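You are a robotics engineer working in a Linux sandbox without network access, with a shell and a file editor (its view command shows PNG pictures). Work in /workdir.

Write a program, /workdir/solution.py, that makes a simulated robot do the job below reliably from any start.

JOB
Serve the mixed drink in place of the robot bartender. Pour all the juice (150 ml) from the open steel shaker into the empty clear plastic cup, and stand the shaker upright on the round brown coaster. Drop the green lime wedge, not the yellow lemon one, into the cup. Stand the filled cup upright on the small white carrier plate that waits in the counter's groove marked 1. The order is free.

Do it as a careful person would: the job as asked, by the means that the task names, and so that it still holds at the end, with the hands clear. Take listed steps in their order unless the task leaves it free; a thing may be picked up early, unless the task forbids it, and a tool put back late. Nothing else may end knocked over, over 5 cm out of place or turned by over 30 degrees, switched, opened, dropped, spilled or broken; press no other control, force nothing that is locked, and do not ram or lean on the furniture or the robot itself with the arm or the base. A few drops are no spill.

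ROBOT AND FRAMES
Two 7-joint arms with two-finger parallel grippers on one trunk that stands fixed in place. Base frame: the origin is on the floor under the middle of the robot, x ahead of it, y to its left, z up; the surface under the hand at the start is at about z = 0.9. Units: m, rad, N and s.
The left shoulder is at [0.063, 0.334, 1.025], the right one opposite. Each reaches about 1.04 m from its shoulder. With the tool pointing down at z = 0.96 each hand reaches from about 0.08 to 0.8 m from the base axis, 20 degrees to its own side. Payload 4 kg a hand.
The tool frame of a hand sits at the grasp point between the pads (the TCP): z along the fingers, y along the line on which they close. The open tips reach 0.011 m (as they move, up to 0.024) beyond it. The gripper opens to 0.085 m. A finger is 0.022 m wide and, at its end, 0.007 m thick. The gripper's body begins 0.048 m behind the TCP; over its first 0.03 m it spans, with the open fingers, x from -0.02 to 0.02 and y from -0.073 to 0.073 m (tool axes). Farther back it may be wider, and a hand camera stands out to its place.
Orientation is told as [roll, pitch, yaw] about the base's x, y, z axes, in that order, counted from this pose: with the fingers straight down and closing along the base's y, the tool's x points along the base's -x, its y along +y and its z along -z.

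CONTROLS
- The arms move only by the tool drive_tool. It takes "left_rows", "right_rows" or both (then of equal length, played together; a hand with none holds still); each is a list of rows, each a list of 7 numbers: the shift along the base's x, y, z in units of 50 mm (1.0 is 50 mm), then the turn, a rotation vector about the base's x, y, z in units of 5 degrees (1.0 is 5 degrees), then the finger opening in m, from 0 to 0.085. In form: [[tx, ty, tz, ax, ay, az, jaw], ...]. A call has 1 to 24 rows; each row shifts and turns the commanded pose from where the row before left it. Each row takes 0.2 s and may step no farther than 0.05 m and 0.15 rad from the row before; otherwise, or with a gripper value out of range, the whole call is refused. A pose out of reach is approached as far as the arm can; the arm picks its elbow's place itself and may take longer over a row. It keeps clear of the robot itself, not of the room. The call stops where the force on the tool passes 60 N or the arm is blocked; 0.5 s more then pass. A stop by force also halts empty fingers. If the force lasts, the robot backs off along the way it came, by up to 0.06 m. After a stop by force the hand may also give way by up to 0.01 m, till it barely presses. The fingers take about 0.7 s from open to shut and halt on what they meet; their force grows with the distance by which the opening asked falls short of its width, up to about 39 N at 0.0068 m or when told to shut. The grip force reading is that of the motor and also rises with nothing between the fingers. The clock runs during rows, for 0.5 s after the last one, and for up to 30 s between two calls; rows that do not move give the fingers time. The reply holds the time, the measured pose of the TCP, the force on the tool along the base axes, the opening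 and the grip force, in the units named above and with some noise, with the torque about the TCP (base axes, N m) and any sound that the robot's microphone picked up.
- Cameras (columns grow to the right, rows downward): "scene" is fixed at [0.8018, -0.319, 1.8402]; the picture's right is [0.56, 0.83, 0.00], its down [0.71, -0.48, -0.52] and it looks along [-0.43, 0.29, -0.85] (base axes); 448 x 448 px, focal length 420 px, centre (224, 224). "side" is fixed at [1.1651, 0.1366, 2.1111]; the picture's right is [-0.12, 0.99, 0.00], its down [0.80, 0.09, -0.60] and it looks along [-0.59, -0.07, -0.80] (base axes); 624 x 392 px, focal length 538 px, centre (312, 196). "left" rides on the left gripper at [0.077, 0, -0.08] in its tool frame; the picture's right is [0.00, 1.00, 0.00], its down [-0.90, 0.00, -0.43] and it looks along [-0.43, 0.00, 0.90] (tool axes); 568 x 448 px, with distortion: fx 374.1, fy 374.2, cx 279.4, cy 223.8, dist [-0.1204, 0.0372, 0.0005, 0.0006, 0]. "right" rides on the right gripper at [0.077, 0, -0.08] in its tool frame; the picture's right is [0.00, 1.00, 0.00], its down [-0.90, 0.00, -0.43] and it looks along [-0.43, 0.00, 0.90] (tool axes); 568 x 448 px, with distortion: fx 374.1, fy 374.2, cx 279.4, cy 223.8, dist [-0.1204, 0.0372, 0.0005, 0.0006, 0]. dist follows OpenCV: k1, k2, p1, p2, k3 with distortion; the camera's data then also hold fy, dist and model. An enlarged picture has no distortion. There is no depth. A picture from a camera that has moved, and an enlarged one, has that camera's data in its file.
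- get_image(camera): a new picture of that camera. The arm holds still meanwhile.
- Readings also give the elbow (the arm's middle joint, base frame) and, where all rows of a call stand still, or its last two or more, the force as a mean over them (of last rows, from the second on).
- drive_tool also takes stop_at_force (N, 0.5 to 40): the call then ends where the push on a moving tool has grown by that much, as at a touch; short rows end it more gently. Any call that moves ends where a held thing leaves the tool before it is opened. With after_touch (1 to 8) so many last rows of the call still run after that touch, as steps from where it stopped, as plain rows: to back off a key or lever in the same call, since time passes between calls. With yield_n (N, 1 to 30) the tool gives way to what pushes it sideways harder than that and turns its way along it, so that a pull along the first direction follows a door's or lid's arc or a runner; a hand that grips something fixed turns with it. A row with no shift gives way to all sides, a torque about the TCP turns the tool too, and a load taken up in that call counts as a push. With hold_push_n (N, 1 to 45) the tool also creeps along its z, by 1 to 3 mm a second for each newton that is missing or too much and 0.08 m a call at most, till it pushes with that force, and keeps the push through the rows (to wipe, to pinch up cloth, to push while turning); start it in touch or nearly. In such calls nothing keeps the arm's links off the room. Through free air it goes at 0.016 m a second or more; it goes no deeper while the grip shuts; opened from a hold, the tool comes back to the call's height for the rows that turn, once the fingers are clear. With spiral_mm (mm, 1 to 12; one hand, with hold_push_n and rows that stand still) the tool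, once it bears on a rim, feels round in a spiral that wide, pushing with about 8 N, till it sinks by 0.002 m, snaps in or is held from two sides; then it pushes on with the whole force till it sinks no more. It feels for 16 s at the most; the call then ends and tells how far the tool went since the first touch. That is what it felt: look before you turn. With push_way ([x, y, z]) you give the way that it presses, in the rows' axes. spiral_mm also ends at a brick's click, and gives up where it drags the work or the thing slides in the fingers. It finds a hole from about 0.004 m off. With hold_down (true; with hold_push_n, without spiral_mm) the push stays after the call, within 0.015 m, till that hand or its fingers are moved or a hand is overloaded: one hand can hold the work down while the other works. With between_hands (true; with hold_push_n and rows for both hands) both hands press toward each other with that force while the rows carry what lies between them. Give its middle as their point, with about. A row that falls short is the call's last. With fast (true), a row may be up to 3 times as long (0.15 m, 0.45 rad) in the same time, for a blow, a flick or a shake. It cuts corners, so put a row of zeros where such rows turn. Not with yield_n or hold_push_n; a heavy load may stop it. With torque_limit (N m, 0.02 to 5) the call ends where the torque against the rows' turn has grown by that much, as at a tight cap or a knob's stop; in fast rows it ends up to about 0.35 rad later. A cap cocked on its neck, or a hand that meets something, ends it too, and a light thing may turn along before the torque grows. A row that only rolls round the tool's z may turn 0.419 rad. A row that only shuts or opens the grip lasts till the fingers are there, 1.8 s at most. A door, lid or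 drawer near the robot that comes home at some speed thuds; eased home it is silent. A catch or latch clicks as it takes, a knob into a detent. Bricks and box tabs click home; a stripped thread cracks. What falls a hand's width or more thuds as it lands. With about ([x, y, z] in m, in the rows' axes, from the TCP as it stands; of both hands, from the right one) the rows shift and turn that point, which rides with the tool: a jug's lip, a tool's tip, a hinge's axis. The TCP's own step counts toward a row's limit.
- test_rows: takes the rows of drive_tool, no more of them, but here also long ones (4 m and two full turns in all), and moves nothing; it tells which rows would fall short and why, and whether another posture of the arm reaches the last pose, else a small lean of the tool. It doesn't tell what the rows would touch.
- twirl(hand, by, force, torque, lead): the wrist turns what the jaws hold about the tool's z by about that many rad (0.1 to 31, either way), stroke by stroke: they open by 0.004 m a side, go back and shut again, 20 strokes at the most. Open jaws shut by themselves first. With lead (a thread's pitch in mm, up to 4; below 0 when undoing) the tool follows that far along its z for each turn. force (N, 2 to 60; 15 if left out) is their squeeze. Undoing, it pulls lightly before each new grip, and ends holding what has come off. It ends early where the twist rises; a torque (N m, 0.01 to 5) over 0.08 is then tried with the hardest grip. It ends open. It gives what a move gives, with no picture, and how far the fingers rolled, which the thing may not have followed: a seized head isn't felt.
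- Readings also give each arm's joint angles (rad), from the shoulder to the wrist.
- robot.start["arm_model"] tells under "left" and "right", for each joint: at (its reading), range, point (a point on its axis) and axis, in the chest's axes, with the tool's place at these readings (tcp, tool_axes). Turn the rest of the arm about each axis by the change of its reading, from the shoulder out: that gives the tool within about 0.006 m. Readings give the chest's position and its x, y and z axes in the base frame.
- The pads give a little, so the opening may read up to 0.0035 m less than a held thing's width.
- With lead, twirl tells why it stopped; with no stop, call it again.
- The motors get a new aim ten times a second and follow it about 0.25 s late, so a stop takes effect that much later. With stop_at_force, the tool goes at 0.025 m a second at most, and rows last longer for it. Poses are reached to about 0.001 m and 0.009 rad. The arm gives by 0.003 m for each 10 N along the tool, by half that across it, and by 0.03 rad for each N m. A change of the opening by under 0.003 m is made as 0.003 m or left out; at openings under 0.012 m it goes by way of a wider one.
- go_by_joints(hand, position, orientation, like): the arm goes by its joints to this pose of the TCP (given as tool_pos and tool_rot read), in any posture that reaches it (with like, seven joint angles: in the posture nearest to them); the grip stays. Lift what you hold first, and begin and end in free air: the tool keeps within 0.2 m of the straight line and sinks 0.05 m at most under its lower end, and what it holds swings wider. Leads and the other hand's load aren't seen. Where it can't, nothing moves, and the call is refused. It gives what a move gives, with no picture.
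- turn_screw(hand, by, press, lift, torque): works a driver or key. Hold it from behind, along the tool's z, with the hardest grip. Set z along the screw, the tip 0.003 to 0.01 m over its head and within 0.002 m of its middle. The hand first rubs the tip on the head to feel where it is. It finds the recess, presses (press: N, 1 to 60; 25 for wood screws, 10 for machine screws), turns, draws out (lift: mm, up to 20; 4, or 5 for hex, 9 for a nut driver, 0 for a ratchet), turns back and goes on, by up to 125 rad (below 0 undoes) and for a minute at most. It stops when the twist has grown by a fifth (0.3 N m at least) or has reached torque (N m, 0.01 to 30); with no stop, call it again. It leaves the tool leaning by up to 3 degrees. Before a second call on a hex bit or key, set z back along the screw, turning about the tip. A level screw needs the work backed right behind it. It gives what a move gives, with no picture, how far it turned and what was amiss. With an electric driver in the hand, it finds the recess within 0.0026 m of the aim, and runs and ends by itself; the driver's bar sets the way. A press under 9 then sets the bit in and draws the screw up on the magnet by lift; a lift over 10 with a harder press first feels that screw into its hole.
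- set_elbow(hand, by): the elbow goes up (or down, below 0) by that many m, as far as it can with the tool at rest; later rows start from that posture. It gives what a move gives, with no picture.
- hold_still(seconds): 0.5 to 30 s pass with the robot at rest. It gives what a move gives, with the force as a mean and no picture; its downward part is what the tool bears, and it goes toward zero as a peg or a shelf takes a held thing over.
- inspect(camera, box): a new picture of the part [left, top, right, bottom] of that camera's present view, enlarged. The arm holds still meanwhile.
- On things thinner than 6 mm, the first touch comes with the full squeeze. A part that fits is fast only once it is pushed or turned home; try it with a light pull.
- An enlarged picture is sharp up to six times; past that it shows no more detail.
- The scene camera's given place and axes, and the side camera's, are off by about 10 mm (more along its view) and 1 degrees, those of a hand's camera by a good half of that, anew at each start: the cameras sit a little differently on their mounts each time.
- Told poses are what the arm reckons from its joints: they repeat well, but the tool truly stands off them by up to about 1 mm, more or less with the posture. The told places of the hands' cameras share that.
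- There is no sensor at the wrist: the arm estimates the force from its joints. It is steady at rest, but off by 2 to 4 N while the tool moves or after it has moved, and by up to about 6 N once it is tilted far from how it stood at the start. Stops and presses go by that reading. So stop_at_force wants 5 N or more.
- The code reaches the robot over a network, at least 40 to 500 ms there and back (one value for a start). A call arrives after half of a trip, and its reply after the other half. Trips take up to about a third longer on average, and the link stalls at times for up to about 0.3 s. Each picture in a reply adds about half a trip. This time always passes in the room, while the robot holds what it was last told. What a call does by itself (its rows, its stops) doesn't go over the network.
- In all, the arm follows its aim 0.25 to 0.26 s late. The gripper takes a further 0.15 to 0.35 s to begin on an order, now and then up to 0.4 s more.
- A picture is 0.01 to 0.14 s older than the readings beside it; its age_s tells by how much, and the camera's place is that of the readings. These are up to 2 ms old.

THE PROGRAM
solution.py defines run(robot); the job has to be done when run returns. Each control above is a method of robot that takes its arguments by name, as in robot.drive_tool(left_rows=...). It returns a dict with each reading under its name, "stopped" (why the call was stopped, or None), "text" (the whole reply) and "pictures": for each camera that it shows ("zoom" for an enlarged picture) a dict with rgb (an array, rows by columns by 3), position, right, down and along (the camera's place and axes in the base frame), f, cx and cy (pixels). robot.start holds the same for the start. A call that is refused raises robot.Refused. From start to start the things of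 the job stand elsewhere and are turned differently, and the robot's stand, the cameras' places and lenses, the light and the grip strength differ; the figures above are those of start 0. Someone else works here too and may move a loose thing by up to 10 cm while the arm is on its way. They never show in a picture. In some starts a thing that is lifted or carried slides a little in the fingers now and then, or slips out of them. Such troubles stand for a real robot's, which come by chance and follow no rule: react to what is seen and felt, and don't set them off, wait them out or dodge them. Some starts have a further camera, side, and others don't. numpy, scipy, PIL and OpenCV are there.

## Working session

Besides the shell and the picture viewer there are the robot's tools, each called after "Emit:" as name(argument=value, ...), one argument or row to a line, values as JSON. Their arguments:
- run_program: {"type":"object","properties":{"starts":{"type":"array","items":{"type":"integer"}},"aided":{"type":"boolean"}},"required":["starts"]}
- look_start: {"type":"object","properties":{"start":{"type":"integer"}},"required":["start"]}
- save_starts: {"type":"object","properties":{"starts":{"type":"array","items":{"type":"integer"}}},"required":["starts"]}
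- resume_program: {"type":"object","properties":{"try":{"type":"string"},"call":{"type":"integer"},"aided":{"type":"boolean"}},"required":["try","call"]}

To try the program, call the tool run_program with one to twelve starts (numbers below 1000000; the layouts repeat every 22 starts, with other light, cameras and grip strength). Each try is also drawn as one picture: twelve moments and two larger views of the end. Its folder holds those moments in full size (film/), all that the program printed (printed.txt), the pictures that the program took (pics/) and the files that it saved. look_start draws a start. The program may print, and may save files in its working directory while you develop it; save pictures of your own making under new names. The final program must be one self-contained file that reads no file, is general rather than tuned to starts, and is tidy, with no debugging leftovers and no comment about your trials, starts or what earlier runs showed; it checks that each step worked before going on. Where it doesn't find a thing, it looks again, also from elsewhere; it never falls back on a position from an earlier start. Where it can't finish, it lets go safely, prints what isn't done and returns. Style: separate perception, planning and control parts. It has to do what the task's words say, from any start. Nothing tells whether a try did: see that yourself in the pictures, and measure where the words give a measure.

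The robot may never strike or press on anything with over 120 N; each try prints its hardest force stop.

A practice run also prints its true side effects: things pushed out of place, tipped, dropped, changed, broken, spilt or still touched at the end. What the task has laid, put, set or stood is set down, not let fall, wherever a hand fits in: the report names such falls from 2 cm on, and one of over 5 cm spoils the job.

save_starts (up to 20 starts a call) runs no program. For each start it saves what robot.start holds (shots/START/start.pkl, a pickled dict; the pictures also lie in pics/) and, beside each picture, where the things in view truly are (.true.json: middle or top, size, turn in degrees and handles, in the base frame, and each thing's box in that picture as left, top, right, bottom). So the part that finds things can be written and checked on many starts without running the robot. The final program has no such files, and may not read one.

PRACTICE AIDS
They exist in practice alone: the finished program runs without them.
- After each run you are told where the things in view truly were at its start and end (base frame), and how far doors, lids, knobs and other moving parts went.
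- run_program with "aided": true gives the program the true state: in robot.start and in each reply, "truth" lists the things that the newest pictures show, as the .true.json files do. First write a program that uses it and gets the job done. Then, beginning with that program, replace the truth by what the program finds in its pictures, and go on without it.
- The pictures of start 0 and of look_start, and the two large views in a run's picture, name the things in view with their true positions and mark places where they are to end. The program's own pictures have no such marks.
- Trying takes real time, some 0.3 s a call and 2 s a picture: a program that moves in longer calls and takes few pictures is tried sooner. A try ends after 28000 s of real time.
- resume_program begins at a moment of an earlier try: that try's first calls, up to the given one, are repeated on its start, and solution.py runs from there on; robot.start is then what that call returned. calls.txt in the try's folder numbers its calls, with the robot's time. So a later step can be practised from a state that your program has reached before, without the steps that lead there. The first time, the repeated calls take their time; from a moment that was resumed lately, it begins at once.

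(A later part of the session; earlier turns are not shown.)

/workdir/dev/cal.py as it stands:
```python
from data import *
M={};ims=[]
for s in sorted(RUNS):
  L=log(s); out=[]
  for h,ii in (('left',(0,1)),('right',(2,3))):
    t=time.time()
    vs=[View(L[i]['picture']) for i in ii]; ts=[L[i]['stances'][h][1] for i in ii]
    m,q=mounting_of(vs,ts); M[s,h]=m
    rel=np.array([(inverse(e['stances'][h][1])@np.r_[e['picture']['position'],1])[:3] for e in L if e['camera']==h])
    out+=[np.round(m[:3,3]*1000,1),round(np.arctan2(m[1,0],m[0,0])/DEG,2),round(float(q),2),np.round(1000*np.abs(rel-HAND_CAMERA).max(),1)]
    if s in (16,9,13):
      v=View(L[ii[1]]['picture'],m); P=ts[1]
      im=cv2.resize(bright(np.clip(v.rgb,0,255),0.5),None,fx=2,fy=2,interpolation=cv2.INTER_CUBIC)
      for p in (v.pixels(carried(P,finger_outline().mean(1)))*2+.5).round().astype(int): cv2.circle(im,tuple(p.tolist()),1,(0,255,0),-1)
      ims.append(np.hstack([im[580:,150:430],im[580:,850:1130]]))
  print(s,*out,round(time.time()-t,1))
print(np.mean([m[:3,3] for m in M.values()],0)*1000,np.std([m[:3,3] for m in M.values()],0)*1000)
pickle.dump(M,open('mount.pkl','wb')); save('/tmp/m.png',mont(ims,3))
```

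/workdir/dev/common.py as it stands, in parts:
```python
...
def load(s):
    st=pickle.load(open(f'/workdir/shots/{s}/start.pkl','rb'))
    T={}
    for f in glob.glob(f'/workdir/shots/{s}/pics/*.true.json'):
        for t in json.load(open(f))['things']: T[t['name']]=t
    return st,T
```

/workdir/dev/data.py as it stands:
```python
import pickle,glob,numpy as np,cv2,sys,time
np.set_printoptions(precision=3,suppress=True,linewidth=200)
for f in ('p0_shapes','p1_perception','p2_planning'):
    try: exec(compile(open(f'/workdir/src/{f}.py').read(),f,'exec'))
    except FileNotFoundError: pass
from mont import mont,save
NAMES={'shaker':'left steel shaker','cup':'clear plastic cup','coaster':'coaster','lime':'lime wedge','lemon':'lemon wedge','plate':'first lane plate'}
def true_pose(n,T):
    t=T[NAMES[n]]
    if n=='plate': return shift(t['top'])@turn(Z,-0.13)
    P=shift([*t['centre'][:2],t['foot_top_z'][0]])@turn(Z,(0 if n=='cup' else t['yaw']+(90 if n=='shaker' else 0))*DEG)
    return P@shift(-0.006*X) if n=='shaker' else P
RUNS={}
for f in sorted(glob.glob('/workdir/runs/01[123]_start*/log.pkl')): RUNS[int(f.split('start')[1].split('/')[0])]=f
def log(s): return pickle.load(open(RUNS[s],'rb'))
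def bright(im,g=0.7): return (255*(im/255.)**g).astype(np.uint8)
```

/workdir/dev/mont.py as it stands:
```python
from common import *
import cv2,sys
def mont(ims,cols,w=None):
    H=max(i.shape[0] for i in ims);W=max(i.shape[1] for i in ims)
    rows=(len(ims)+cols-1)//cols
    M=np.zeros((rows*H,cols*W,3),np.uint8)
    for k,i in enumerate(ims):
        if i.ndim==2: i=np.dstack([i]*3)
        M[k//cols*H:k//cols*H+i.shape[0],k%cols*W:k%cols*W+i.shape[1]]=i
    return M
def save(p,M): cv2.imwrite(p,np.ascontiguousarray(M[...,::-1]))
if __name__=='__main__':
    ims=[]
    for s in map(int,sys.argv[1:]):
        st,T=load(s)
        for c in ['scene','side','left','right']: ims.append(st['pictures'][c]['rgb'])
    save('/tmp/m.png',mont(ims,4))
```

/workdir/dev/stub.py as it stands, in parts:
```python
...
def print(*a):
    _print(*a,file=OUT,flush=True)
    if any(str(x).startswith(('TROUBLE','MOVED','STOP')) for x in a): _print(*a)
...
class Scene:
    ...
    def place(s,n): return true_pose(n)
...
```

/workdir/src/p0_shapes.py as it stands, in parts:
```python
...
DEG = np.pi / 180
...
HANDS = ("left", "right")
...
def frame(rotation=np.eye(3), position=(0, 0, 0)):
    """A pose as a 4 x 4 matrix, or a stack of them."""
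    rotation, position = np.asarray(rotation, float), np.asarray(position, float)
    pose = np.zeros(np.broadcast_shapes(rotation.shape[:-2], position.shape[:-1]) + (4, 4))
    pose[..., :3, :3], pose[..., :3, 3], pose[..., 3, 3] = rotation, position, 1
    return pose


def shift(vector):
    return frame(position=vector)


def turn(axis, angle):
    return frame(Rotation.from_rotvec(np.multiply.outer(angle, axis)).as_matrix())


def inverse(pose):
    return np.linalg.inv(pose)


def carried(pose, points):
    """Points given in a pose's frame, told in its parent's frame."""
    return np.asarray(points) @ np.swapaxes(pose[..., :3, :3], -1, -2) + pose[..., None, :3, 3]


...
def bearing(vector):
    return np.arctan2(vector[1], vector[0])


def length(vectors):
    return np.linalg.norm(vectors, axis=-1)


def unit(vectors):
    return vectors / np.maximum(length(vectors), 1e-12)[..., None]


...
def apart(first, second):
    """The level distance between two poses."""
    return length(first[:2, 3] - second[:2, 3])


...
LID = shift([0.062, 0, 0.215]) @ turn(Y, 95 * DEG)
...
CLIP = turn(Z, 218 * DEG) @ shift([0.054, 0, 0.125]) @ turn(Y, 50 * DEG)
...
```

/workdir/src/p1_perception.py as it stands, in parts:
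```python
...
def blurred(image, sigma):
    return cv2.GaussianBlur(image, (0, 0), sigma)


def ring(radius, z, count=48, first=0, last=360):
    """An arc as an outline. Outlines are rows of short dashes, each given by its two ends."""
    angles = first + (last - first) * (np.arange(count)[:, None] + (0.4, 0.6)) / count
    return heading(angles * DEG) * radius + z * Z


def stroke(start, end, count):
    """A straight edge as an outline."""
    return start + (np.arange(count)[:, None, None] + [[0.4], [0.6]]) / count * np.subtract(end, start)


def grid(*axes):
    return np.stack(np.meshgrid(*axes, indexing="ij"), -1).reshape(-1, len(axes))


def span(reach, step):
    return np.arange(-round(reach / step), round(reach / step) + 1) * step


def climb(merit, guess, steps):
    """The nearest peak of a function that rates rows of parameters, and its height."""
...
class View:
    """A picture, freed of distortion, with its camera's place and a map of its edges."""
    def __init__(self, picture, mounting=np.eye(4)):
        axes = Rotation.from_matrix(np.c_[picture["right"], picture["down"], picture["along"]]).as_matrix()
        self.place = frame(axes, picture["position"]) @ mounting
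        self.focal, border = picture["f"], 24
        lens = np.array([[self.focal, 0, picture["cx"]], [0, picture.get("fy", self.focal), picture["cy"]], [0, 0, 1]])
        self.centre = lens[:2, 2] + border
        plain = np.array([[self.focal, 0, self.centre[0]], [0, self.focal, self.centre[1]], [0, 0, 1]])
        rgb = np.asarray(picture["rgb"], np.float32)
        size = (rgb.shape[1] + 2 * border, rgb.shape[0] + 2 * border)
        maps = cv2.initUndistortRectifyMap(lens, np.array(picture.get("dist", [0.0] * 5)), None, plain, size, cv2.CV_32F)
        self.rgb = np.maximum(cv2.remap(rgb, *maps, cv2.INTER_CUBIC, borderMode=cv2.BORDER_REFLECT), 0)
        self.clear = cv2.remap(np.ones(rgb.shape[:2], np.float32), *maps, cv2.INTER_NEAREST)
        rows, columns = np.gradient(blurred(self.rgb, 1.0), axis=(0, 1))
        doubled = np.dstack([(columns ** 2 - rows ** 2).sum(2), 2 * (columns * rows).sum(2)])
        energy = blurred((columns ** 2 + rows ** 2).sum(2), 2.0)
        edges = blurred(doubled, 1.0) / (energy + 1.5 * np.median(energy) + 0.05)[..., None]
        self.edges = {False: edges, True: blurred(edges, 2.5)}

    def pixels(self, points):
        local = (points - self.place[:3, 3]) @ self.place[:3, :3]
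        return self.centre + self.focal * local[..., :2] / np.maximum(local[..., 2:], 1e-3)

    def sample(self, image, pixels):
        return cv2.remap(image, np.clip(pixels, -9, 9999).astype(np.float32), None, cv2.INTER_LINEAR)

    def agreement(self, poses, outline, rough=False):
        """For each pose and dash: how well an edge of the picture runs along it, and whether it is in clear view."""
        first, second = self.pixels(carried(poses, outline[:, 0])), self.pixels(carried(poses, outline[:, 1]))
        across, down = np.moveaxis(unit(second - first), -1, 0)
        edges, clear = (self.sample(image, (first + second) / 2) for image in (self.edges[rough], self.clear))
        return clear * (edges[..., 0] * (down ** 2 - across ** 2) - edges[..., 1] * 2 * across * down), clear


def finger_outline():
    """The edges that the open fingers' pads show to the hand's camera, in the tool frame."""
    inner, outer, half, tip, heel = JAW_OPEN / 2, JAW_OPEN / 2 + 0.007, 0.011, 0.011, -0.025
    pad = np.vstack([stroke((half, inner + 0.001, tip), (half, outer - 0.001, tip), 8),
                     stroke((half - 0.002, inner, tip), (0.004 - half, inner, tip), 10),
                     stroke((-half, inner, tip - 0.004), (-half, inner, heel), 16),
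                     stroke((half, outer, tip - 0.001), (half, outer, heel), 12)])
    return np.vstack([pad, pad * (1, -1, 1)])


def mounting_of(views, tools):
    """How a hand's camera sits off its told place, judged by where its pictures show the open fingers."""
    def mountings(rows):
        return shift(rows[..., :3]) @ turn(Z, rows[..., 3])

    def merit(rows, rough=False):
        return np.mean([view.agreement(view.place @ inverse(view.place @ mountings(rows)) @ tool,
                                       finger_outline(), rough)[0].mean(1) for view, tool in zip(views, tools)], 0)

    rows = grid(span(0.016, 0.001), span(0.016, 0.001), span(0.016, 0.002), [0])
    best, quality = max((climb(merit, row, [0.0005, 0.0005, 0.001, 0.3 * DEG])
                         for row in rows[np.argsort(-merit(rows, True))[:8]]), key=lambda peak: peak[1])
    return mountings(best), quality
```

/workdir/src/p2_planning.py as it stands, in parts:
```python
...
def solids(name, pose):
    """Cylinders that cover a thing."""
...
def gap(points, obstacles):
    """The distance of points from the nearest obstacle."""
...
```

View /tmp/m.png

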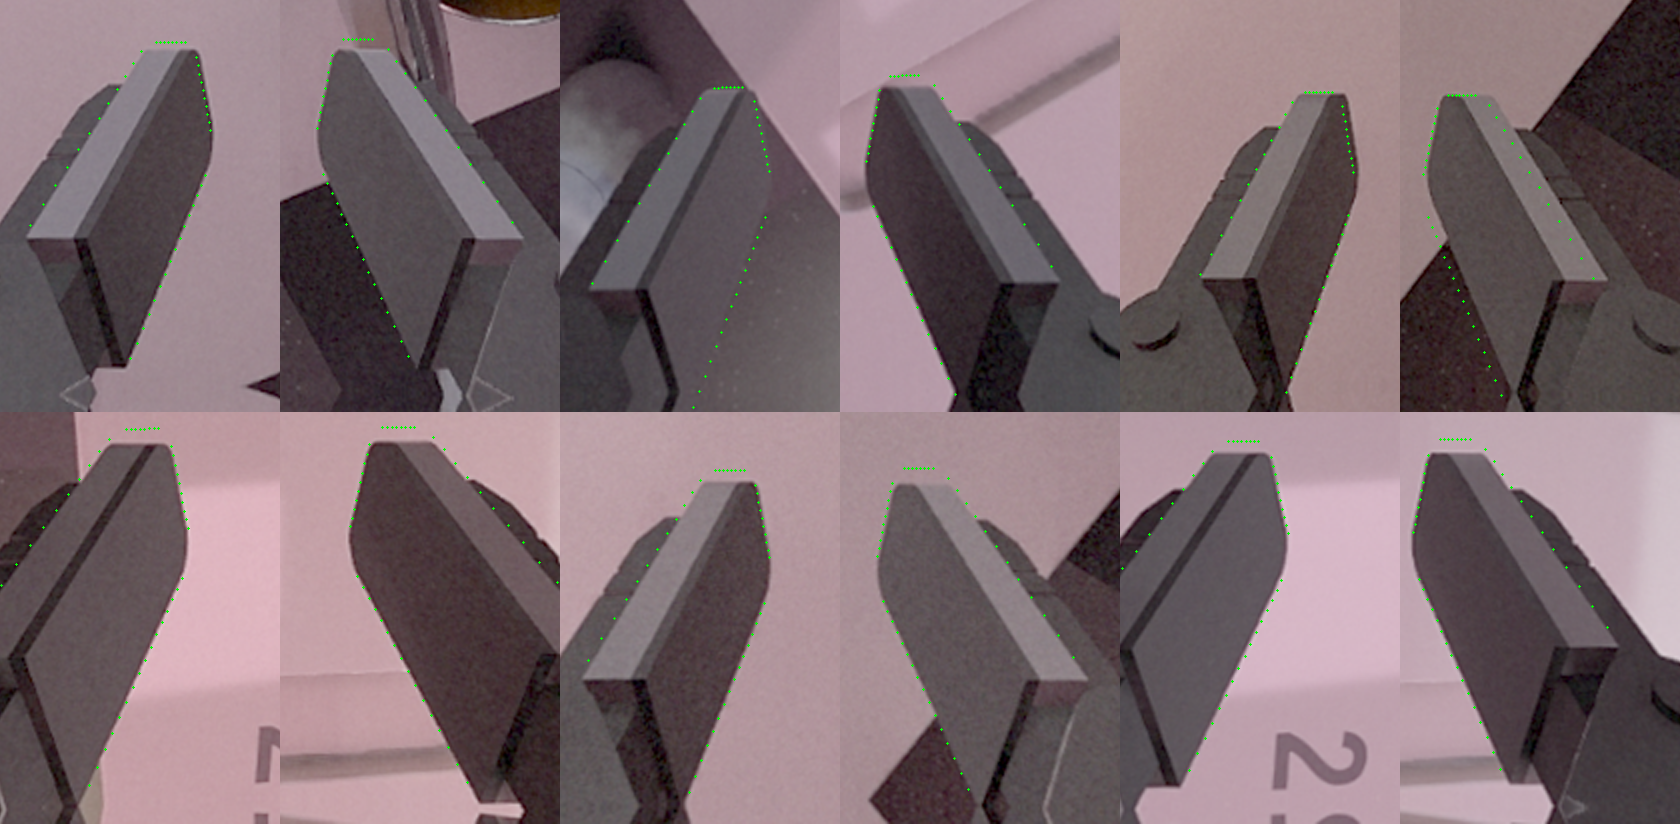

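```bash
cd /workdir/dev; cat > ref.py <<'E'
from data import *
from scipy.optimize import least_squares
M=pickle.load(open('mount.pkl','rb')); REF={}
RINGS={'coaster':(.05,.006),'cup':(.0445,.092),'shaker':(.0495,.164)}
for s in sorted(RUNS):
  L=log(s)
  if s==16:
    for e in L[:12]:
      if e['camera']=='left':
        r=inverse(e['stances']['left'][1])@View(e['picture']).place; print(r[:3,3]*1000,Rotation.from_matrix(r[:3,:3]).as_euler('xyz',degrees=True),e['picture']['position']*1000)
  for h in HANDS:
    obs=[]
    for e in L:
      if e['camera']!=h: continue
      v=View(e['picture'],M[s,h]); loads=[x[4] for x in e['stances'].values()]
      for n,(r,z) in RINGS.items():
        if NAMES[n] not in e['fresh'] or n in loads: continue
        P=true_pose(n,e['truth'])@shift(z*Z); c=P[:3,3]; o=ring(r,0)
        d=length(c-v.place[:3,3]); ray=unit(c-v.place[:3,3]); a=unit(np.cross(ray,v.place[:3,1])); B=np.array([a,np.cross(ray,a),ray])
        def merit(rows,rough=False): return v.agreement(shift(c+rows@B),o,rough)[0].mean(1)
        px=d/374; rows=grid(span(12*px,2*px),span(12*px,2*px),span(.008,.008))
        b,q=climb(merit,rows[np.argmax(merit(rows,True))],[px,px,px*d/r])
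        if q>0.62: obs.append((v.place@inverse(M[s,h]),c,(v.pixels(c+b@B)-v.centre)/v.focal,n,d+b[2],d))
    def mo(x): return frame(Rotation.from_rotvec(x[3:]).as_matrix(),x[:3])
    def res(x):
      r=[]
      for T,c,uv,n,dd,d in obs:
        l=carried(inverse(T@mo(x)),[c])[0]; r+=list((l[:2]/l[2]-uv)*d/0.001)
      return np.r_[r,x/[.004,.004,.008,.01,.01,.01]]
    f=least_squares(res,np.zeros(6),loss='soft_l1',x_scale=0.01)
    sd=np.sqrt(np.diag(np.linalg.inv(f.jac.T@f.jac)))
    REF[s,h]=(mo(f.x),sd,obs)
    if len(obs)>8: print(s,h,len(obs),np.round(f.x[:3]*1000,1),np.round(f.x[3:]/DEG,2),'sd',np.round(sd[:3]*1000,1),'rms',np.round(np.sqrt(np.mean(f.fun[:-6]**2)),2),'finger',np.round(M[s,h][:3,3]*1000,1))
pickle.dump(REF,open('ref.pkl','wb'))
E
python3 ref.py
```

```text
0 left 15 [ -1.8   7.3 -14.2] [ 0.17  0.07 -0.62] sd [0.8 1.6 1. ] rms 1.62 finger [-1.3  2.6 -9.8]
0 right 12 [  5.5  -2.3 -15.1] [ 0.32 -0.28  0.14] sd [1.2 1.3 2.2] rms 0.85 finger [ 5.2 -3.5 -8.5]
1 left 11 [1.2 3.  9.5] [ 0.12 -0.15 -0.04] sd [1.  1.4 1.3] rms 1.78 finger [ 0.1 -0.6 12.8]
1 right 13 [-1.3  2.6 -1.9] [ 0.1  -0.49  1.08] sd [0.9 1.4 3.5] rms 0.97 finger [-3.5  2.1 -1.8]
3 left 15 [-6.5 -0.3 -2.1] [ 0.44 -0.44 -0.04] sd [1.1 0.9 1.4] rms 1.57 finger [-8.  -2.3  6. ]
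4 left 15 [-0.3  8.4 -6.1] [0.46 0.63 0.26] sd [1.  1.1 1. ] rms 1.96 finger [-0.4  1.8  2.3]
4 right 13 [ 2.8  4.7 -9.4] [0.11 0.12 0.35] sd [1.1 1.2 1.5] rms 0.84 finger [ 3.1  2.5 -4.8]
6 left 14 [  2.    1.3 -17.6] [-0.3   0.25 -0.23] sd [1.1 1.1 1. ] rms 2.41 finger [  2.3  -1.8 -12.8]
6 right 16 [ 1.5  3.2 -1.4] [-0.09  0.98  0.61] sd [0.8 0.7 1.8] rms 1.47 finger [3.1 2.6 2.5]
7 left 10 [6.6 3.6 2.7] [ 0.43 -0.2  -0.26] sd [1.5 1.2 1.7] rms 1.85 finger [ 5.2 -1.1  9.3]
7 right 15 [-6.2 -5.9 -2.2] [0.1  0.02 0.9 ] sd [0.7 0.6 1. ] rms 1.25 finger [-5.6 -6.1  0.5]
8 left 16 [ 5.3 -6.   4. ] [ 0.09 -0.11  1.13] sd [0.9 1.4 0.7] rms 2.17 finger [ 3.9 -8.9  7.2]
8 right 15 [-0.7 -3.8 -1.1] [ 0.8  -0.17 -0.05] sd [0.9 0.8 1.3] rms 0.98 finger [-0.1 -6.8  0. ]
9 left 9 [-1.   5.7 -7.7] [ 0.26 -0.34  0.22] sd [1.2 1.8 1.2] rms 1.26 finger [-3.   1.9 -2.8]
9 right 10 [-1.1 -2.9 -4.8] [0.13 0.21 0.64] sd [1.2 1.2 3.6] rms 0.99 finger [-0.5 -4.8 -4.2]
10 left 14 [ 2.6  0.8 -6.8] [-0.12 -0.31 -0.01] sd [1.1 1.2 1. ] rms 5.05 finger [ 1.  -2.3 -2.3]
10 right 15 [-5.7 -1.8  1.3] [ 0.2  -0.31 -0.64] sd [0.9 1.  2.7] rms 1.02 finger [-6.6 -2.3  1.5]
11 left 17 [-0.3 -0.7 -2.8] [-0.03 -0.23  0.12] sd [1.1 0.9 1.1] rms 1.99 finger [-2.1 -2.6  1.2]
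12 left 13 [1.7 4.4 8.5] [ 0.42 -0.06  0.2 ] sd [1.3 1.4 0.8] rms 1.87 finger [ 1.2  3.  12. ]
12 right 17 [-3.   3.3 -2.7] [-0.34 -0.07  0.1 ] sd [0.8 0.7 1.1] rms 6.62 finger [-2.6  1.6 -1.5]
13 left 10 [ -4.1  -0.4 -18.5] [ 0.85  0.01 -0.04] sd [1.7 1.1 1.5] rms 1.53 finger [ -3.5  -7.4 -12. ]
13 right 14 [-2.8  7.2 10.9] [ 0.01 -0.05  0.18] sd [0.7 0.6 1.1] rms 1.2 finger [-3.   6.8  9.8]
14 left 10 [ 2.7 -1.1 -6.3] [ 0.45  0.28 -0.02] sd [1.2 1.2 1.6] rms 1.67 finger [ 5.  -4.2  0. ]
14 right 13 [-0.5 -0.7  8.6] [-0.13  0.31 -0.04] sd [1.5 1.  1.8] rms 0.87 finger [ 0.  -1.8  8.8]
15 left 11 [-0.6 -1.2  4.8] [ 0.01 -0.38  0.02] sd [1.  1.8 1. ] rms 2.65 finger [-2.4 -4.8  9.5]
15 right 18 [ 0.5 -2.5  3.6] [-0.07  0.36  0.28] sd [0.6 0.8 1.2] rms 1.22 finger [ 0.5 -3.8  2.8]
[ 78.194   0.485 -79.298] [-25.454   0.009  89.892] [ 367.   167.2 1349.8]
[ 77.696   1.163 -80.201] [-25.527   0.034  90.128] [ 397.2  371.5 1350.1]
[ 77.201  -0.578 -80.631] [-25.428  -0.042  89.896] [ 220.1 -179.1 1171.4]
[ 77.555   1.19  -80.311] [-25.391  -0.011  90.015] [ 648.5   76.3 1091.4]
[ 77.108   0.796 -80.009] [-25.427  -0.037  89.939] [ 648.4   76.7 1006.6]
[ 77.423   0.923 -79.955] [-25.514  -0.035  89.934] [ 648.2   76.5 1052. ]
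[ 77.784  -0.06  -79.856] [-25.409  -0.044  89.874] [ 315.5 -168.3 1164.7]
[ 77.931  -0.127 -79.5  ] [-25.52   -0.043  89.983] [ 315.7 -168.7 1164.4]
16 left 17 [-4.   2.8 -6.8] [ 0.39  0.48 -0.1 ] sd [1.  1.  0.8] rms 1.3 finger [-3.5 -0.4 -2. ]
16 right 13 [ 2.2  4.4 -0.4] [0.02 0.69 0.08] sd [1.1 0.8 1.1] rms 0.74 finger [2.8 4.1 2. ]
17 left 26 [ 6.1 -0.4 -2.2] [-0.1   0.33 -0.74] sd [1.  0.8 0.5] rms 1.18 finger [ 5.4 -3.   2. ]
17 right 11 [-2.9 -0.4  2.8] [-0.16  0.05  0.22] sd [1.2 1.5 0.8] rms 0.24 finger [-2.5 -0.8  6. ]
18 left 26 [ 0.4  7.4 -3.3] [0.56 0.66 0.81] sd [0.9 0.9 0.7] rms 1.87 finger [1.6 3.6 3.3]
18 right 19 [ 3.1 -3.1 18.9] [-0.32  0.01  0.38] sd [0.7 0.6 0.9] rms 1.04 finger [ 2.3 -2.8 18. ]
19 left 19 [  1.3   2.5 -11. ] [ 0.16 -0.38 -0.12] sd [0.9 1.1 0.9] rms 2.15 finger [ 0.1 -1.6 -7.2]
19 right 15 [  7.8   1.2 -23.8] [-0.04 -0.45 -0.29] sd [0.8 1.2 0.8] rms 1.45 finger [  5.8   0.1 -18. ]
20 left 18 [ 1.8 -0.5  3.4] [ 0.57 -0.05  0.18] sd [0.8 0.8 0.7] rms 1.67 finger [ 1.1 -4.9  7.8]
20 right 11 [ 4.8 -3.  -2.9] [ 0.45 -0.2  -0.13] sd [0.9 0.8 2.2] rms 0.84 finger [ 5.2 -5.5 -1.5]
21 left 9 [-0.1  7.4 -4.6] [ 0.88  0.33 -0.18] sd [1.2 1.2 1.4] rms 1.5 finger [1.  1.7 1.2]
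21 right 15 [  2.5  -7.  -14.3] [ 0.62 -0.2  -0.03] sd [1.5 1.8 1.8] rms 1.74 finger [ 1.8 -9.1 -9. ]
```

```bash
cd /workdir/dev; cat > ref2.py <<'E'
from data import *
from scipy.optimize import least_squares
from scipy.sparse import lil_matrix
M=pickle.load(open('mount.pkl','rb')); OBS=[]
RINGS={'coaster':(.05,.006),'cup':(.0445,.092),'shaker':(.0495,.164)}
keys=sorted(M)
import os
if os.path.exists('obs.pkl'): OBS=pickle.load(open('obs.pkl','rb'))
else:
 for s in sorted(RUNS):
  for e in log(s):
      h=e['camera']
      if h not in HANDS: continue
      v=View(e['picture'],M[s,h]); loads=[x[4] for x in e['stances'].values()]
      for k,(n,(r,z)) in enumerate(RINGS.items()):
        if NAMES[n] not in e['fresh'] or n in loads or (n=='coaster' and 'put' in e['tag']): continue
        P=true_pose(n,e['truth'])@shift(z*Z); c=P[:3,3]; o=ring(r,0)
        if n=='coaster' and apart(P,true_pose('shaker',e['truth']))<.05: continue
        d=length(c-v.place[:3,3]); ray=unit(c-v.place[:3,3]); a=unit(np.cross(ray,v.place[:3,1])); B=np.array([a,np.cross(ray,a),ray])
        def merit(rows,rough=False): return v.agreement(shift(c+rows@B),o,rough)[0].mean(1)
        px=d/374; rows=grid(span(12*px,2*px),span(12*px,2*px),span(.012,.006))
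        b,q=climb(merit,rows[np.argmax(merit(rows,True))],[px,px,px*d/r])
        if q>0.65: OBS.append((keys.index((s,h)),k,v.place@inverse(M[s,h]),P,carried(inverse(v.place),[c+b@B])[0]))
 pickle.dump(OBS,open('obs.pkl','wb'))
ci,oi,T,P,meas=(np.array(a) for a in zip(*OBS)); K=len(keys)
def mo(x): return frame(Rotation.from_rotvec(x[...,3:]).as_matrix(),x[...,:3])
def parts(x):
    cam=x[:6*K].reshape(K,6); ob=x[6*K:].reshape(3,4)
    l=(inverse(T@mo(cam)[ci])@P@shift(ob[oi,:3]))[:,:3,3]; d=length(l)
    return cam,ob,np.c_[(l[:,:2]/l[:,2:]-meas[:,:2]/meas[:,2:])*d[:,None]/0.001,(length(meas)*(1+ob[oi,3])/d-1)/0.02]
def res(x):
    cam,ob,r=parts(x); return np.r_[r.ravel(),(cam/[.004,.004,.008,.01,.01,.01]).ravel(),(ob/[.01,.01,.01,.1]).ravel(),ob[0,:3]/1e-4]
f=least_squares(res,np.zeros(6*K+12),loss='soft_l1',x_scale=0.01,max_nfev=25)
cam,ob,r=parts(f.x); sd=np.sqrt(np.diag(np.linalg.inv(f.jac.T@f.jac)))[:6*K].reshape(K,6)
print(ob*1000); print([ (n,(oi==k).sum(),1.48*np.median(np.abs(r[oi==k]),0)) for k,n in enumerate(RINGS)])
print(cam.mean(0)*[1e3,1e3,1e3,57.3,57.3,57.3],cam.std(0)*[1e3,1e3,1e3,57.3,57.3,57.3],np.median(sd,0)*[1e3,1e3,1e3,57.3,57.3,57.3])
pickle.dump({k:(mo(c),s) for k,c,s in zip(keys,cam,sd)},open('ref.pkl','wb'))
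E
time python3 ref2.py
```

```text
[[  0.015   0.022  -1.92   32.538]
 [  0.043  -0.134  -1.636 -55.965]
 [  0.084   0.105  -7.792 -18.588]]
[('coaster', np.int64(145), array([0.525, 0.645, 0.59 ])), ('cup', np.int64(277), array([0.695, 0.558, 0.869])), ('shaker', np.int64(127), array([0.635, 0.738, 0.545]))]
[ 0.451 -0.306  0.493  0.013  0.103  0.075] [4.05  3.946 8.169 0.312 0.337 0.367] [0.931 0.91  1.074 0.153 0.151 0.159]
real	0m32.712s
user	0m36.988s
sys	0m1.872s
```

```bash
cd /workdir/dev; cat > cal2.py <<'E'
from data import *
R=pickle.load(open('ref.pkl','rb')); D=[]
for s in sorted(RUNS):
  L=log(s)
  for h,ii in (('left',(0,1)),('right',(2,3))):
    if R[s,h][1][2]>0.0016: continue
    vs=[View(L[i]['picture'],R[s,h][0]) for i in ii]; v=vs[0]; v.edges={False:(vs[0].edges[False]+vs[1].edges[False])/2}; v.rgb=(v.rgb+vs[1].rgb).mean(2)/2
    rel=np.mean([inverse(e['stances'][h][1])@frame(np.c_[e['picture']['right'],e['picture']['down'],e['picture']['along']],e['picture']['position']) for e in L if e['camera']==h],0)
    v.place=rel@R[s,h][0]; D.append([v,np.zeros(4)])
def model(d):
    inner,outer,near,far,tip,tip2,inner2,heel=d
    pad=np.vstack([stroke((near,inner+.001,tip),(near,outer-.001,tip),8),stroke((near-.002,inner,tip),(far+.005,inner,tip2),10),
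      stroke((far,inner,tip-.005),(far,inner2,heel+.002),16),stroke((near,outer,tip-.001),(near,outer,heel+.001),12),stroke((near,inner+.001,heel),(near,outer-.001,heel),5)])
    return np.vstack([pad,pad*(1,-1,1)])
def mo(rows): return shift(rows[..., :3]) @ turn(Z, rows[..., 3])
def ag(v,rows,o): return v.agreement(v.place@inverse(v.place@mo(rows)),o)[0]
d=np.array([.0425,.0495,.011,-.011,.010,.010,.0425,-.0265])
for it in range(6):
    for rep in range(2):
      for k in range(8):
        c=[d+np.eye(8)[k]*x for x in span(.0015 if it==0 else .0004,.00025 if it==0 else .0001)]
        d=c[np.argmax([np.mean([ag(v,r[None],model(x)).mean() for v,r in D]) for x in c])]
    o=model(d); q=[]
    for e in D:
        m=lambda rows: ag(e[0],rows,o).mean(1)
        rows=grid(span(.002,.0005),span(.002,.0005),span(.003,.001),span(.006,.006))
        e[1],x=climb(m,rows[np.argmax(m(rows))],[.0003,.0003,.0006,.003]); q.append(x)
    r=np.array([e[1] for e in D]); print(d*1000,np.mean(q),np.min(q),r.mean(0)*1000,r.std(0)*1000)
    if it<5:
      for e in D: e[1]=e[1]-r.mean(0)
print(np.mean([ag(v,r[None],o)[0] for v,r in D],0).reshape(2,-1).round(1))
E
time python3 cal2.py
```

```text
[ 42.75  50.25   9.75 -10.75   9.25  11.    42.5  -26.25] 1.3031312430097899 0.9764637589585919 [-0.039  0.067 -0.587 -1.417] [0.558 0.567 1.313 2.248]
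[ 42.35  50.05   9.85 -10.45   9.15  10.5   42.5  -25.85] 1.3365834684220281 1.0309745283211864 [-0.047  0.008 -0.028 -1.625] [0.565 0.579 1.325 2.335]
[ 42.35  50.05   9.85 -10.45   9.15  10.5   42.5  -25.85] 1.3365834684220281 1.0309745283211864 [-0.047  0.008 -0.028 -1.625] [0.565 0.579 1.325 2.335]
[ 42.35  50.05   9.85 -10.45   9.15  10.5   42.5  -25.85] 1.3365834684220281 1.0309745283211864 [-0.047  0.008 -0.028 -1.625] [0.565 0.579 1.325 2.335]
[ 42.35  50.05   9.85 -10.45   9.15  10.5   42.5  -25.85] 1.3365834684220281 1.0309745283211864 [-0.047  0.008 -0.028 -1.625] [0.565 0.579 1.325 2.335]
[ 42.35  50.05   9.85 -10.45   9.15  10.5   42.5  -25.85] 1.3365834684220281 1.0309745283211864 [-0.047  0.008 -0.028 -1.625] [0.565 0.579 1.325 2.335]
[[1.5 1.4 1.2 1.  1.2 1.4 1.4 1.4 1.1 1.2 1.3 1.4 1.5 1.5 1.5 1.5 1.5 1.5 1.4 1.5 1.5 1.4 1.5 1.5 1.5 1.5 1.5 1.4 1.4 1.3 1.3 1.2 1.  0.7 1.4 1.5 0.8 1.2 1.5 1.5 1.5 1.5 1.5 1.5 1.5 1.5 0.6 0.6 1.4
  1.4 1.4]
 [1.4 1.4 1.2 1.1 1.3 1.4 1.4 1.4 1.1 1.2 1.3 1.4 1.4 1.5 1.5 1.5 1.5 1.4 1.4 1.5 1.4 1.5 1.5 1.5 1.5 1.5 1.5 1.4 1.4 1.4 1.3 1.2 1.  0.9 1.4 1.4 0.7 1.1 1.5 1.5 1.5 1.5 1.5 1.5 1.5 1.5 0.5 0.6 1.4
  1.4 1.4]]
real	0m11.495s
user	0m11.653s
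sys	0m0.503s
```

```bash
cd /workdir; python3 - <<'E'
p='src/p1_perception.py'; s=open(p).read()
a=s.index("    inner, outer, half, tip, heel"); b=s.index("    return np.vstack([pad, pad")
s=s[:a]+'''    inner, outer, near, far, tip, heel = 0.0424, 0.05, 0.0099, -0.0105, 0.0092, -0.0259
    pad = np.vstack([stroke((near, inner + 0.001, tip), (near, outer - 0.001, tip), 8),
                     stroke((near - 0.002, inner, tip), (far + 0.005, inner, tip + 0.0013), 10),
                     stroke((far, inner, tip - 0.005), (far, inner, heel + 0.002), 16),
                     stroke((near, outer, tip - 0.001), (near, outer, heel + 0.001), 12),
                     stroke((near, inner + 0.003, heel), (near, outer - 0.001, heel), 4)])
'''+s[b:]
s=s.replace("span(0.016, 0.001), span(0.016, 0.001), span(0.016, 0.002), [0])","span(0.016, 0.001), span(0.016, 0.001), span(0.03, 0.0025), [0])")
open(p,'w').write(s)
E
cd dev; python3 cal.py | tail -1; cat > rz.py <<'E'
from data import *
R=pickle.load(open('ref.pkl','rb')); M=pickle.load(open('mount.pkl','rb'))
f=np.array([0,.028,.108,1]); d=np.array([(M[k]@f-R[k][0]@f)[:3] for k in M if R[k][1][2]<.002])*1000; print(d.mean(0),d.std(0),np.abs(d).max(0))
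G={'cup':(np.arange(.015,.055,.0005),np.arange(-.005,.1,.0005)),'shaker':(np.arange(.03,.07,.0005),np.arange(-.005,.17,.0005)),'plate':(np.arange(.025,.065,.0005),np.arange(-.03,.03,.0005)),'guard':(np.arange(.025,.065,.0005),np.arange(-.03,.03,.0005))}
A={}
for s in sorted(RUNS)[::2]:
  for e in log(s):
    h=e['camera']
    if h not in HANDS or not e['tag'].startswith(('examine','close_in')): continue
    v=View(e['picture'],R[s,h][0]); v.clear[315:]=0; loads=[x[4] for x in e['stances'].values()]
    for g,(rs,zs) in G.items():
      n='plate' if g=='guard' else g
      if NAMES[n] not in e['fresh'] or n in loads: continue
      P=true_pose(n,e['truth']); eye=carried(inverse(P),[v.place[:3,3]])[0]
      if length(eye-zs.mean()*Z)>.37 or (n=='plate' and apart(P,true_pose('cup',e['truth']))<.1): continue
      b=bearing(eye)/DEG
      arcs={'plate':[(100,260)],'guard':[(-35,35)]}.get(g,[(b-70,b+70),(b+110,b+250)])
      for j,(a0,a1) in enumerate(arcs):
        u=ring(1,0,14,a0,a1); rz=grid(rs,zs); tot=[];cl=[]
        for part in np.array_split(rz,len(rz)//2000+1):
          o=(u[None]*part[:,0,None,None,None]+part[:,1,None,None,None]*Z).reshape(-1,2,3)
          a,c=v.agreement(P[None],o); tot.append(a.reshape(-1,14).sum(1)); cl.append(c.reshape(-1,14).sum(1))
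        key=(g+('F' if g=='cup' and 'serve' in e['tag'] else ''),j)
        A[key]=A.get(key,0)+np.array([np.concatenate(tot),np.concatenate(cl)]).reshape(2,len(rs),len(zs))
for k in sorted(A):
    m=A[k][0]/A[k][1]; rs,zs=G[k[0].rstrip('F')]
    pk=np.argwhere((m==ndimage.maximum_filter(m,5))&(m>.3)); pk=sorted(pk,key=lambda p:-m[tuple(p)])[:7]
    print(k,[(round(float(rs[i])*1e3,1),round(float(zs[j])*1e3,1),round(float(m[i,j]),2)) for i,j in pk])
E
time python3 rz.py
```

```text
[ 0.476 -0.268  0.339] [3.876 3.803 8.065]
[-0.08   0.108 -0.043] [0.668 0.775 1.195] [1.528 1.693 3.093]
('cup', 0) [(42.0, 90.5, 1.14), (25.5, 2.5, 0.99), (42.0, 80.0, 0.98), (24.5, -5.0, 0.97), (27.5, 16.0, 0.93), (28.0, 18.5, 0.92), (26.5, 11.5, 0.92)]
('cup', 1) [(24.5, 3.0, 1.12), (24.0, 4.5, 1.12), (25.0, 1.0, 1.12), (25.5, -0.5, 1.11), (27.0, 3.0, 0.99), (27.5, 1.5, 0.99), (26.5, 4.5, 0.99)]
('cupF', 0) [(41.5, 91.0, 1.15), (36.0, 67.0, 0.92), (41.0, 75.5, 0.91), (35.5, 57.5, 0.88), (42.0, 80.0, 0.88), (35.0, 48.0, 0.84), (44.0, 89.5, 0.78)]
('cupF', 1) [(35.5, 53.5, 1.32), (41.5, 90.0, 0.93), (39.0, 96.5, 0.86), (39.5, 75.5, 0.61), (39.5, 78.5, 0.59), (54.0, 67.0, 0.44), (54.5, 60.5, 0.4)]
('guard', 0) [(55.0, 16.5, 1.23), (50.0, 7.5, 0.88), (54.5, 0.5, 0.84), (46.0, 13.5, 0.74), (51.0, 15.5, 0.7), (29.5, 1.0, 0.7), (53.5, -8.5, 0.69)]
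('plate', 0) [(40.0, 13.5, 1.13), (35.5, 2.5, 1.11), (35.5, 11.0, 0.88), (28.5, -10.0, 0.52), (26.5, 22.0, 0.46), (28.0, 29.5, 0.43), (25.0, -4.0, 0.41)]
('shaker', 0) [(48.5, 155.0, 0.89), (52.0, 2.5, 0.77), (51.0, -5.0, 0.76), (53.0, 8.5, 0.75), (36.0, 124.0, 0.3)]
('shaker', 1) [(48.5, 156.5, 1.04), (47.5, 25.5, 0.47), (47.0, 27.0, 0.47), (35.0, 49.0, 0.39), (64.5, 123.0, 0.31), (63.5, 125.5, 0.31), (70.0, 132.0, 0.31)]
real	0m13.796s
user	0m14.200s
sys	0m0.323s
```

```bash
cd /workdir/dev; cat > rect.py <<'E'
from data import *
R=pickle.load(open('ref.pkl','rb'))
C=turn(Z,218*DEG)
# plane: pose, half extents, mm/px
PL={'groove':('plate',shift([-.03,0,.014]),.15,.075,.0005),
    'clipside':('shaker',C@shift([.075,0,.14])@turn(X,90*DEG),.045,.045,.0003),
    'clipface':('shaker',CLIP@turn(Y,-90*DEG)@shift(.02*X),.045,.045,.0003),
    'lidface':('shaker',LID,.09,.075,.0005),
    'lidside':('shaker',shift([.06,0,.2])@turn(X,90*DEG)@turn(Z,90*DEG),.12,.075,.0005)}
A={};LA={}; rows=grid(np.arange(.03,.06,.001),span(.02,.001),span(.008,.001))
for s in sorted(RUNS):
  for e in log(s):
    h=e['camera']
    if h not in HANDS or not e['tag'].startswith(('examine','close_in','survey')): continue
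    v=View(e['picture'],R[s,h][0]); v.clear[305:]=0; loads=[x[4] for x in e['stances'].values()]; mag=length(v.edges[False])**2
    for g,(n,F,a,b,st) in PL.items():
      if NAMES[n] not in e['fresh'] or n in loads: continue
      P=true_pose(n,e['truth'])@F; eye=carried(inverse(P),[v.place[:3,3]])[0]
      if n=='plate' and apart(P,true_pose('cup',e['truth']))<.1 or length(eye)>.5: continue
      if g=='lidface' and s%2==0 and e['tag'].startswith('exam'):
        u=ring(1,0,24); tot=[];cl=[]
        for part in np.array_split(rows,20):
          o=(u[None]*part[:,0,None,None,None]+part[:,1,None,None,None]*Z+part[:,2,None,None,None]*X).reshape(-1,2,3)
          x,c=v.agreement(P[None],o); tot.append(x.reshape(-1,24).sum(1)); cl.append(c.reshape(-1,24).sum(1))
        LA[eye[2]>0]=LA.get(eye[2]>0,0)+np.array([np.concatenate(tot),np.concatenate(cl)])
      if abs(unit(eye)[2])<.4: continue
      xs,ys=span(a,st),span(b,st)[::-1]; pts=np.dstack([*np.meshgrid(xs,ys),np.zeros((len(ys),len(xs)))])
      px=v.pixels(carried(P,pts)); c=v.sample(v.clear,px)
      A[g]=A.get(g,0)+np.array([v.sample(mag,px)*c,c+1e-3])
for k,m in LA.items():
    m=(m[0]/m[1]).reshape(30,41,17); pk=np.flatnonzero((m==ndimage.maximum_filter(m,3))); pk=pk[np.argsort(-m.ravel()[pk])][:5]; print('outside' if k else 'inside',[(np.round(rows[i]*1000).tolist(),round(float(m.ravel()[i]),2)) for i in pk])
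ims=[]
for g,(n,F,a,b,st) in PL.items():
    m=A[g][0]/A[g][1]; im=np.dstack([np.clip(m/m.max()*280,0,255).astype(np.uint8)]*3).copy(); H,W=m.shape; k=.01/st
    for i in range(-15,16):
      for j in range(-8,9): cv2.circle(im,(int(round(W//2+i*k)),int(round(H//2+j*k))),2 if i%5==0 and j%5==0 else 0,(255,0,0) if i==0 and j==0 else (0,255,0),-1)
    ims.append(im)
top=np.hstack(ims[:2]); bot=np.hstack(ims[2:]); save('/tmp/m.png',cv2.resize(mont([top,bot],1),None,fx=1.6,fy=1.6))
E
time python3 rect.py
```

```text
inside [([44.0, -9.0, 1.0], 0.8), ([52.0, -4.0, -1.0], 0.78), ([50.0, -6.0, -1.0], 0.78), ([48.0, -8.0, -1.0], 0.78), ([46.0, -10.0, -4.0], 0.75)]
outside [([52.0, 3.0, 1.0], 0.58), ([54.0, 2.0, 6.0], 0.51), ([30.0, 11.0, 2.0], 0.5), ([31.0, 9.0, 7.0], 0.5), ([31.0, 10.0, 5.0], 0.5)]
real	0m20.897s
user	0m22.486s
sys	0m0.678s
```

View /tmp/m.png

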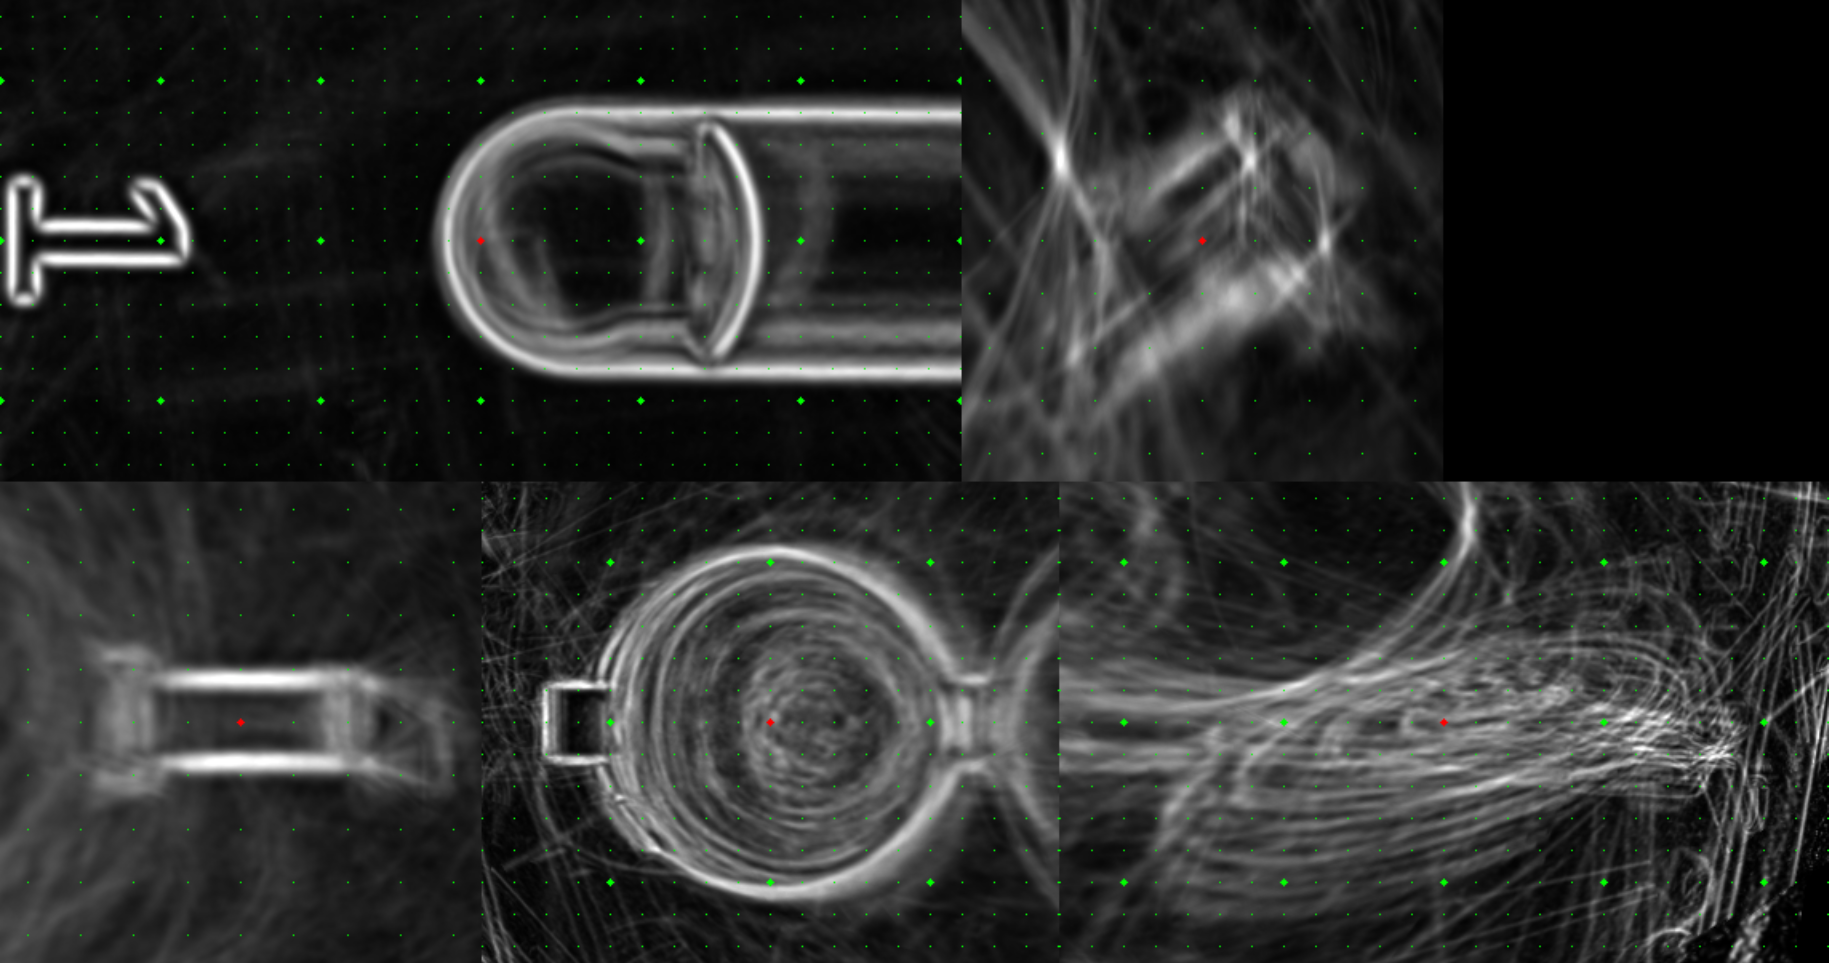

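```bash
cd /workdir/dev; cat > col.py <<'E'
from data import *
M=pickle.load(open('mount.pkl','rb')); S={}; W=[]
def chroma(rgb): l=np.log(rgb+6); return np.stack([l[...,0]-l[...,1],l[...,1]-l[...,2],l[...,1]],-1)
cpts=grid(np.arange(.28,.75,.02),np.arange(-.45,.6,.02),[.9])
disc=lambda r,z: np.vstack([ring(r*k,z,8)[:,0] for k in (.4,.7,1)])
for s in sorted(RUNS):
  for e in log(s):
    h=e['camera']
    if not e['tag'].startswith(('examine','close_in','survey','add_lime')): continue
    v=View(e['picture'],M.get((s,h),np.eye(4))); loads=[x[4] for x in e['stances'].values()]
    if any(loads): continue
    if h in HANDS: v.clear[295:]=0
    ch=chroma(blurred(v.rgb,1.2)); px=v.pixels(cpts)[None]; ok=v.sample(v.clear,px)[0]>.9
    if ok.sum()<10: continue
    w=np.median(v.sample(ch,px)[0][ok],0); W.append((h in HANDS,*w))
    if h not in HANDS: continue
    S.setdefault('counter',[]).append(v.sample(ch,px)[0][ok][::7]-w)
    T=e['truth']; filled='serve' in e['tag']
    for n,key,p in (('coaster','coaster',disc(.04,.006)),('lime','lime',disc(.006,.01)),('lemon','lemon',disc(.006,.011)),('cup','juice' if filled else 'cup',disc(.025,.053)),('shaker','inside',disc(.04,.156))):
      if NAMES[n] not in e['fresh']: continue
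      P=true_pose(n,T)
      if n=='lime' and apart(P,true_pose('cup',T))<.03:
        if filled: continue
        key='limein'; P[:3,3]=T[NAMES[n]]['centre']; p=disc(.004,0)
      pts=carried(P,p)
      if n!='shaker' and gap(pts.mean(0)+np.linspace(0,1,40)[:,None]*(v.place[:3,3]-pts.mean(0)),solids('shaker',true_pose('shaker',T))).min()<.03: continue
      px=v.pixels(pts)[None]
      if v.sample(v.clear,px).min()>.9: S.setdefault(key,[]).append(v.sample(ch,px)[0]-w)
W=np.array(W)
for k in (0,1): print('white',k,np.percentile(W[W[:,0]==k,1:],[0,5,50,95,100],axis=0).T.round(2).tolist())
im=np.full((700,700,3),255,np.uint8); cols=dict(counter=(200,150,200),coaster=(120,60,20),lime=(0,160,0),limein=(0,220,220),lemon=(230,210,0),juice=(255,100,0),inside=(0,0,0),cup=(100,100,255))
for k,a in S.items():
    a=np.vstack(a); print(k,len(a),np.percentile(a,[3,50,97],axis=0).T.round(2).tolist())
    for p in a[np.random.permutation(len(a))[:1500]]: cv2.circle(im,(int(350+p[0]*300),int(600-p[1]*250)),1,cols[k],-1)
for x in np.arange(-1,1.1,.25):
  for y in np.arange(0,2.3,.25): cv2.drawMarker(im,(int(350+x*300),int(600-y*250)),(255,0,0),0,14 if x==0 and y==0 else 5)
save('/tmp/m.png',im)
E
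time python3 col.py
```

```text
white 0 [[0.21, 0.25, 0.29, 0.31, 0.35], [-0.12, -0.12, -0.08, -0.05, -0.05], [4.39, 4.46, 4.56, 4.74, 4.79]]
white 1 [[0.16, 0.23, 0.28, 0.32, 0.37], [-0.16, -0.13, -0.09, -0.06, -0.01], [4.26, 4.39, 4.54, 4.74, 4.88]]
counter 18009 [[-0.09, 0.0, 0.21], [-0.03, -0.0, 0.35], [-1.36, 0.0, 0.32]]
lime 1800 [[-0.62, -0.27, -0.03], [0.25, 0.62, 1.0], [-0.91, -0.39, 0.2]]
cup 2400 [[-0.2, -0.02, 0.04], [-0.04, -0.0, 0.77], [-0.44, -0.14, 0.15]]
inside 1944 [[-0.26, 0.23, 0.49], [-0.05, 0.25, 1.76], [-2.66, -1.67, -0.44]]
lemon 1320 [[-0.02, 0.13, 0.17], [0.32, 0.58, 1.03], [-0.42, -0.29, 0.16]]
limein 936 [[-0.3, -0.12, 0.38], [0.26, 0.67, 0.85], [-0.58, -0.24, 0.21]]
coaster 1152 [[0.18, 0.21, 0.26], [0.33, 0.36, 0.41], [-0.58, -0.37, -0.22]]
juice 1296 [[0.13, 0.48, 0.51], [0.1, 2.21, 2.5], [-0.57, -0.45, 0.06]]
real	0m15.844s
user	0m16.867s
sys	0m1.092s
```

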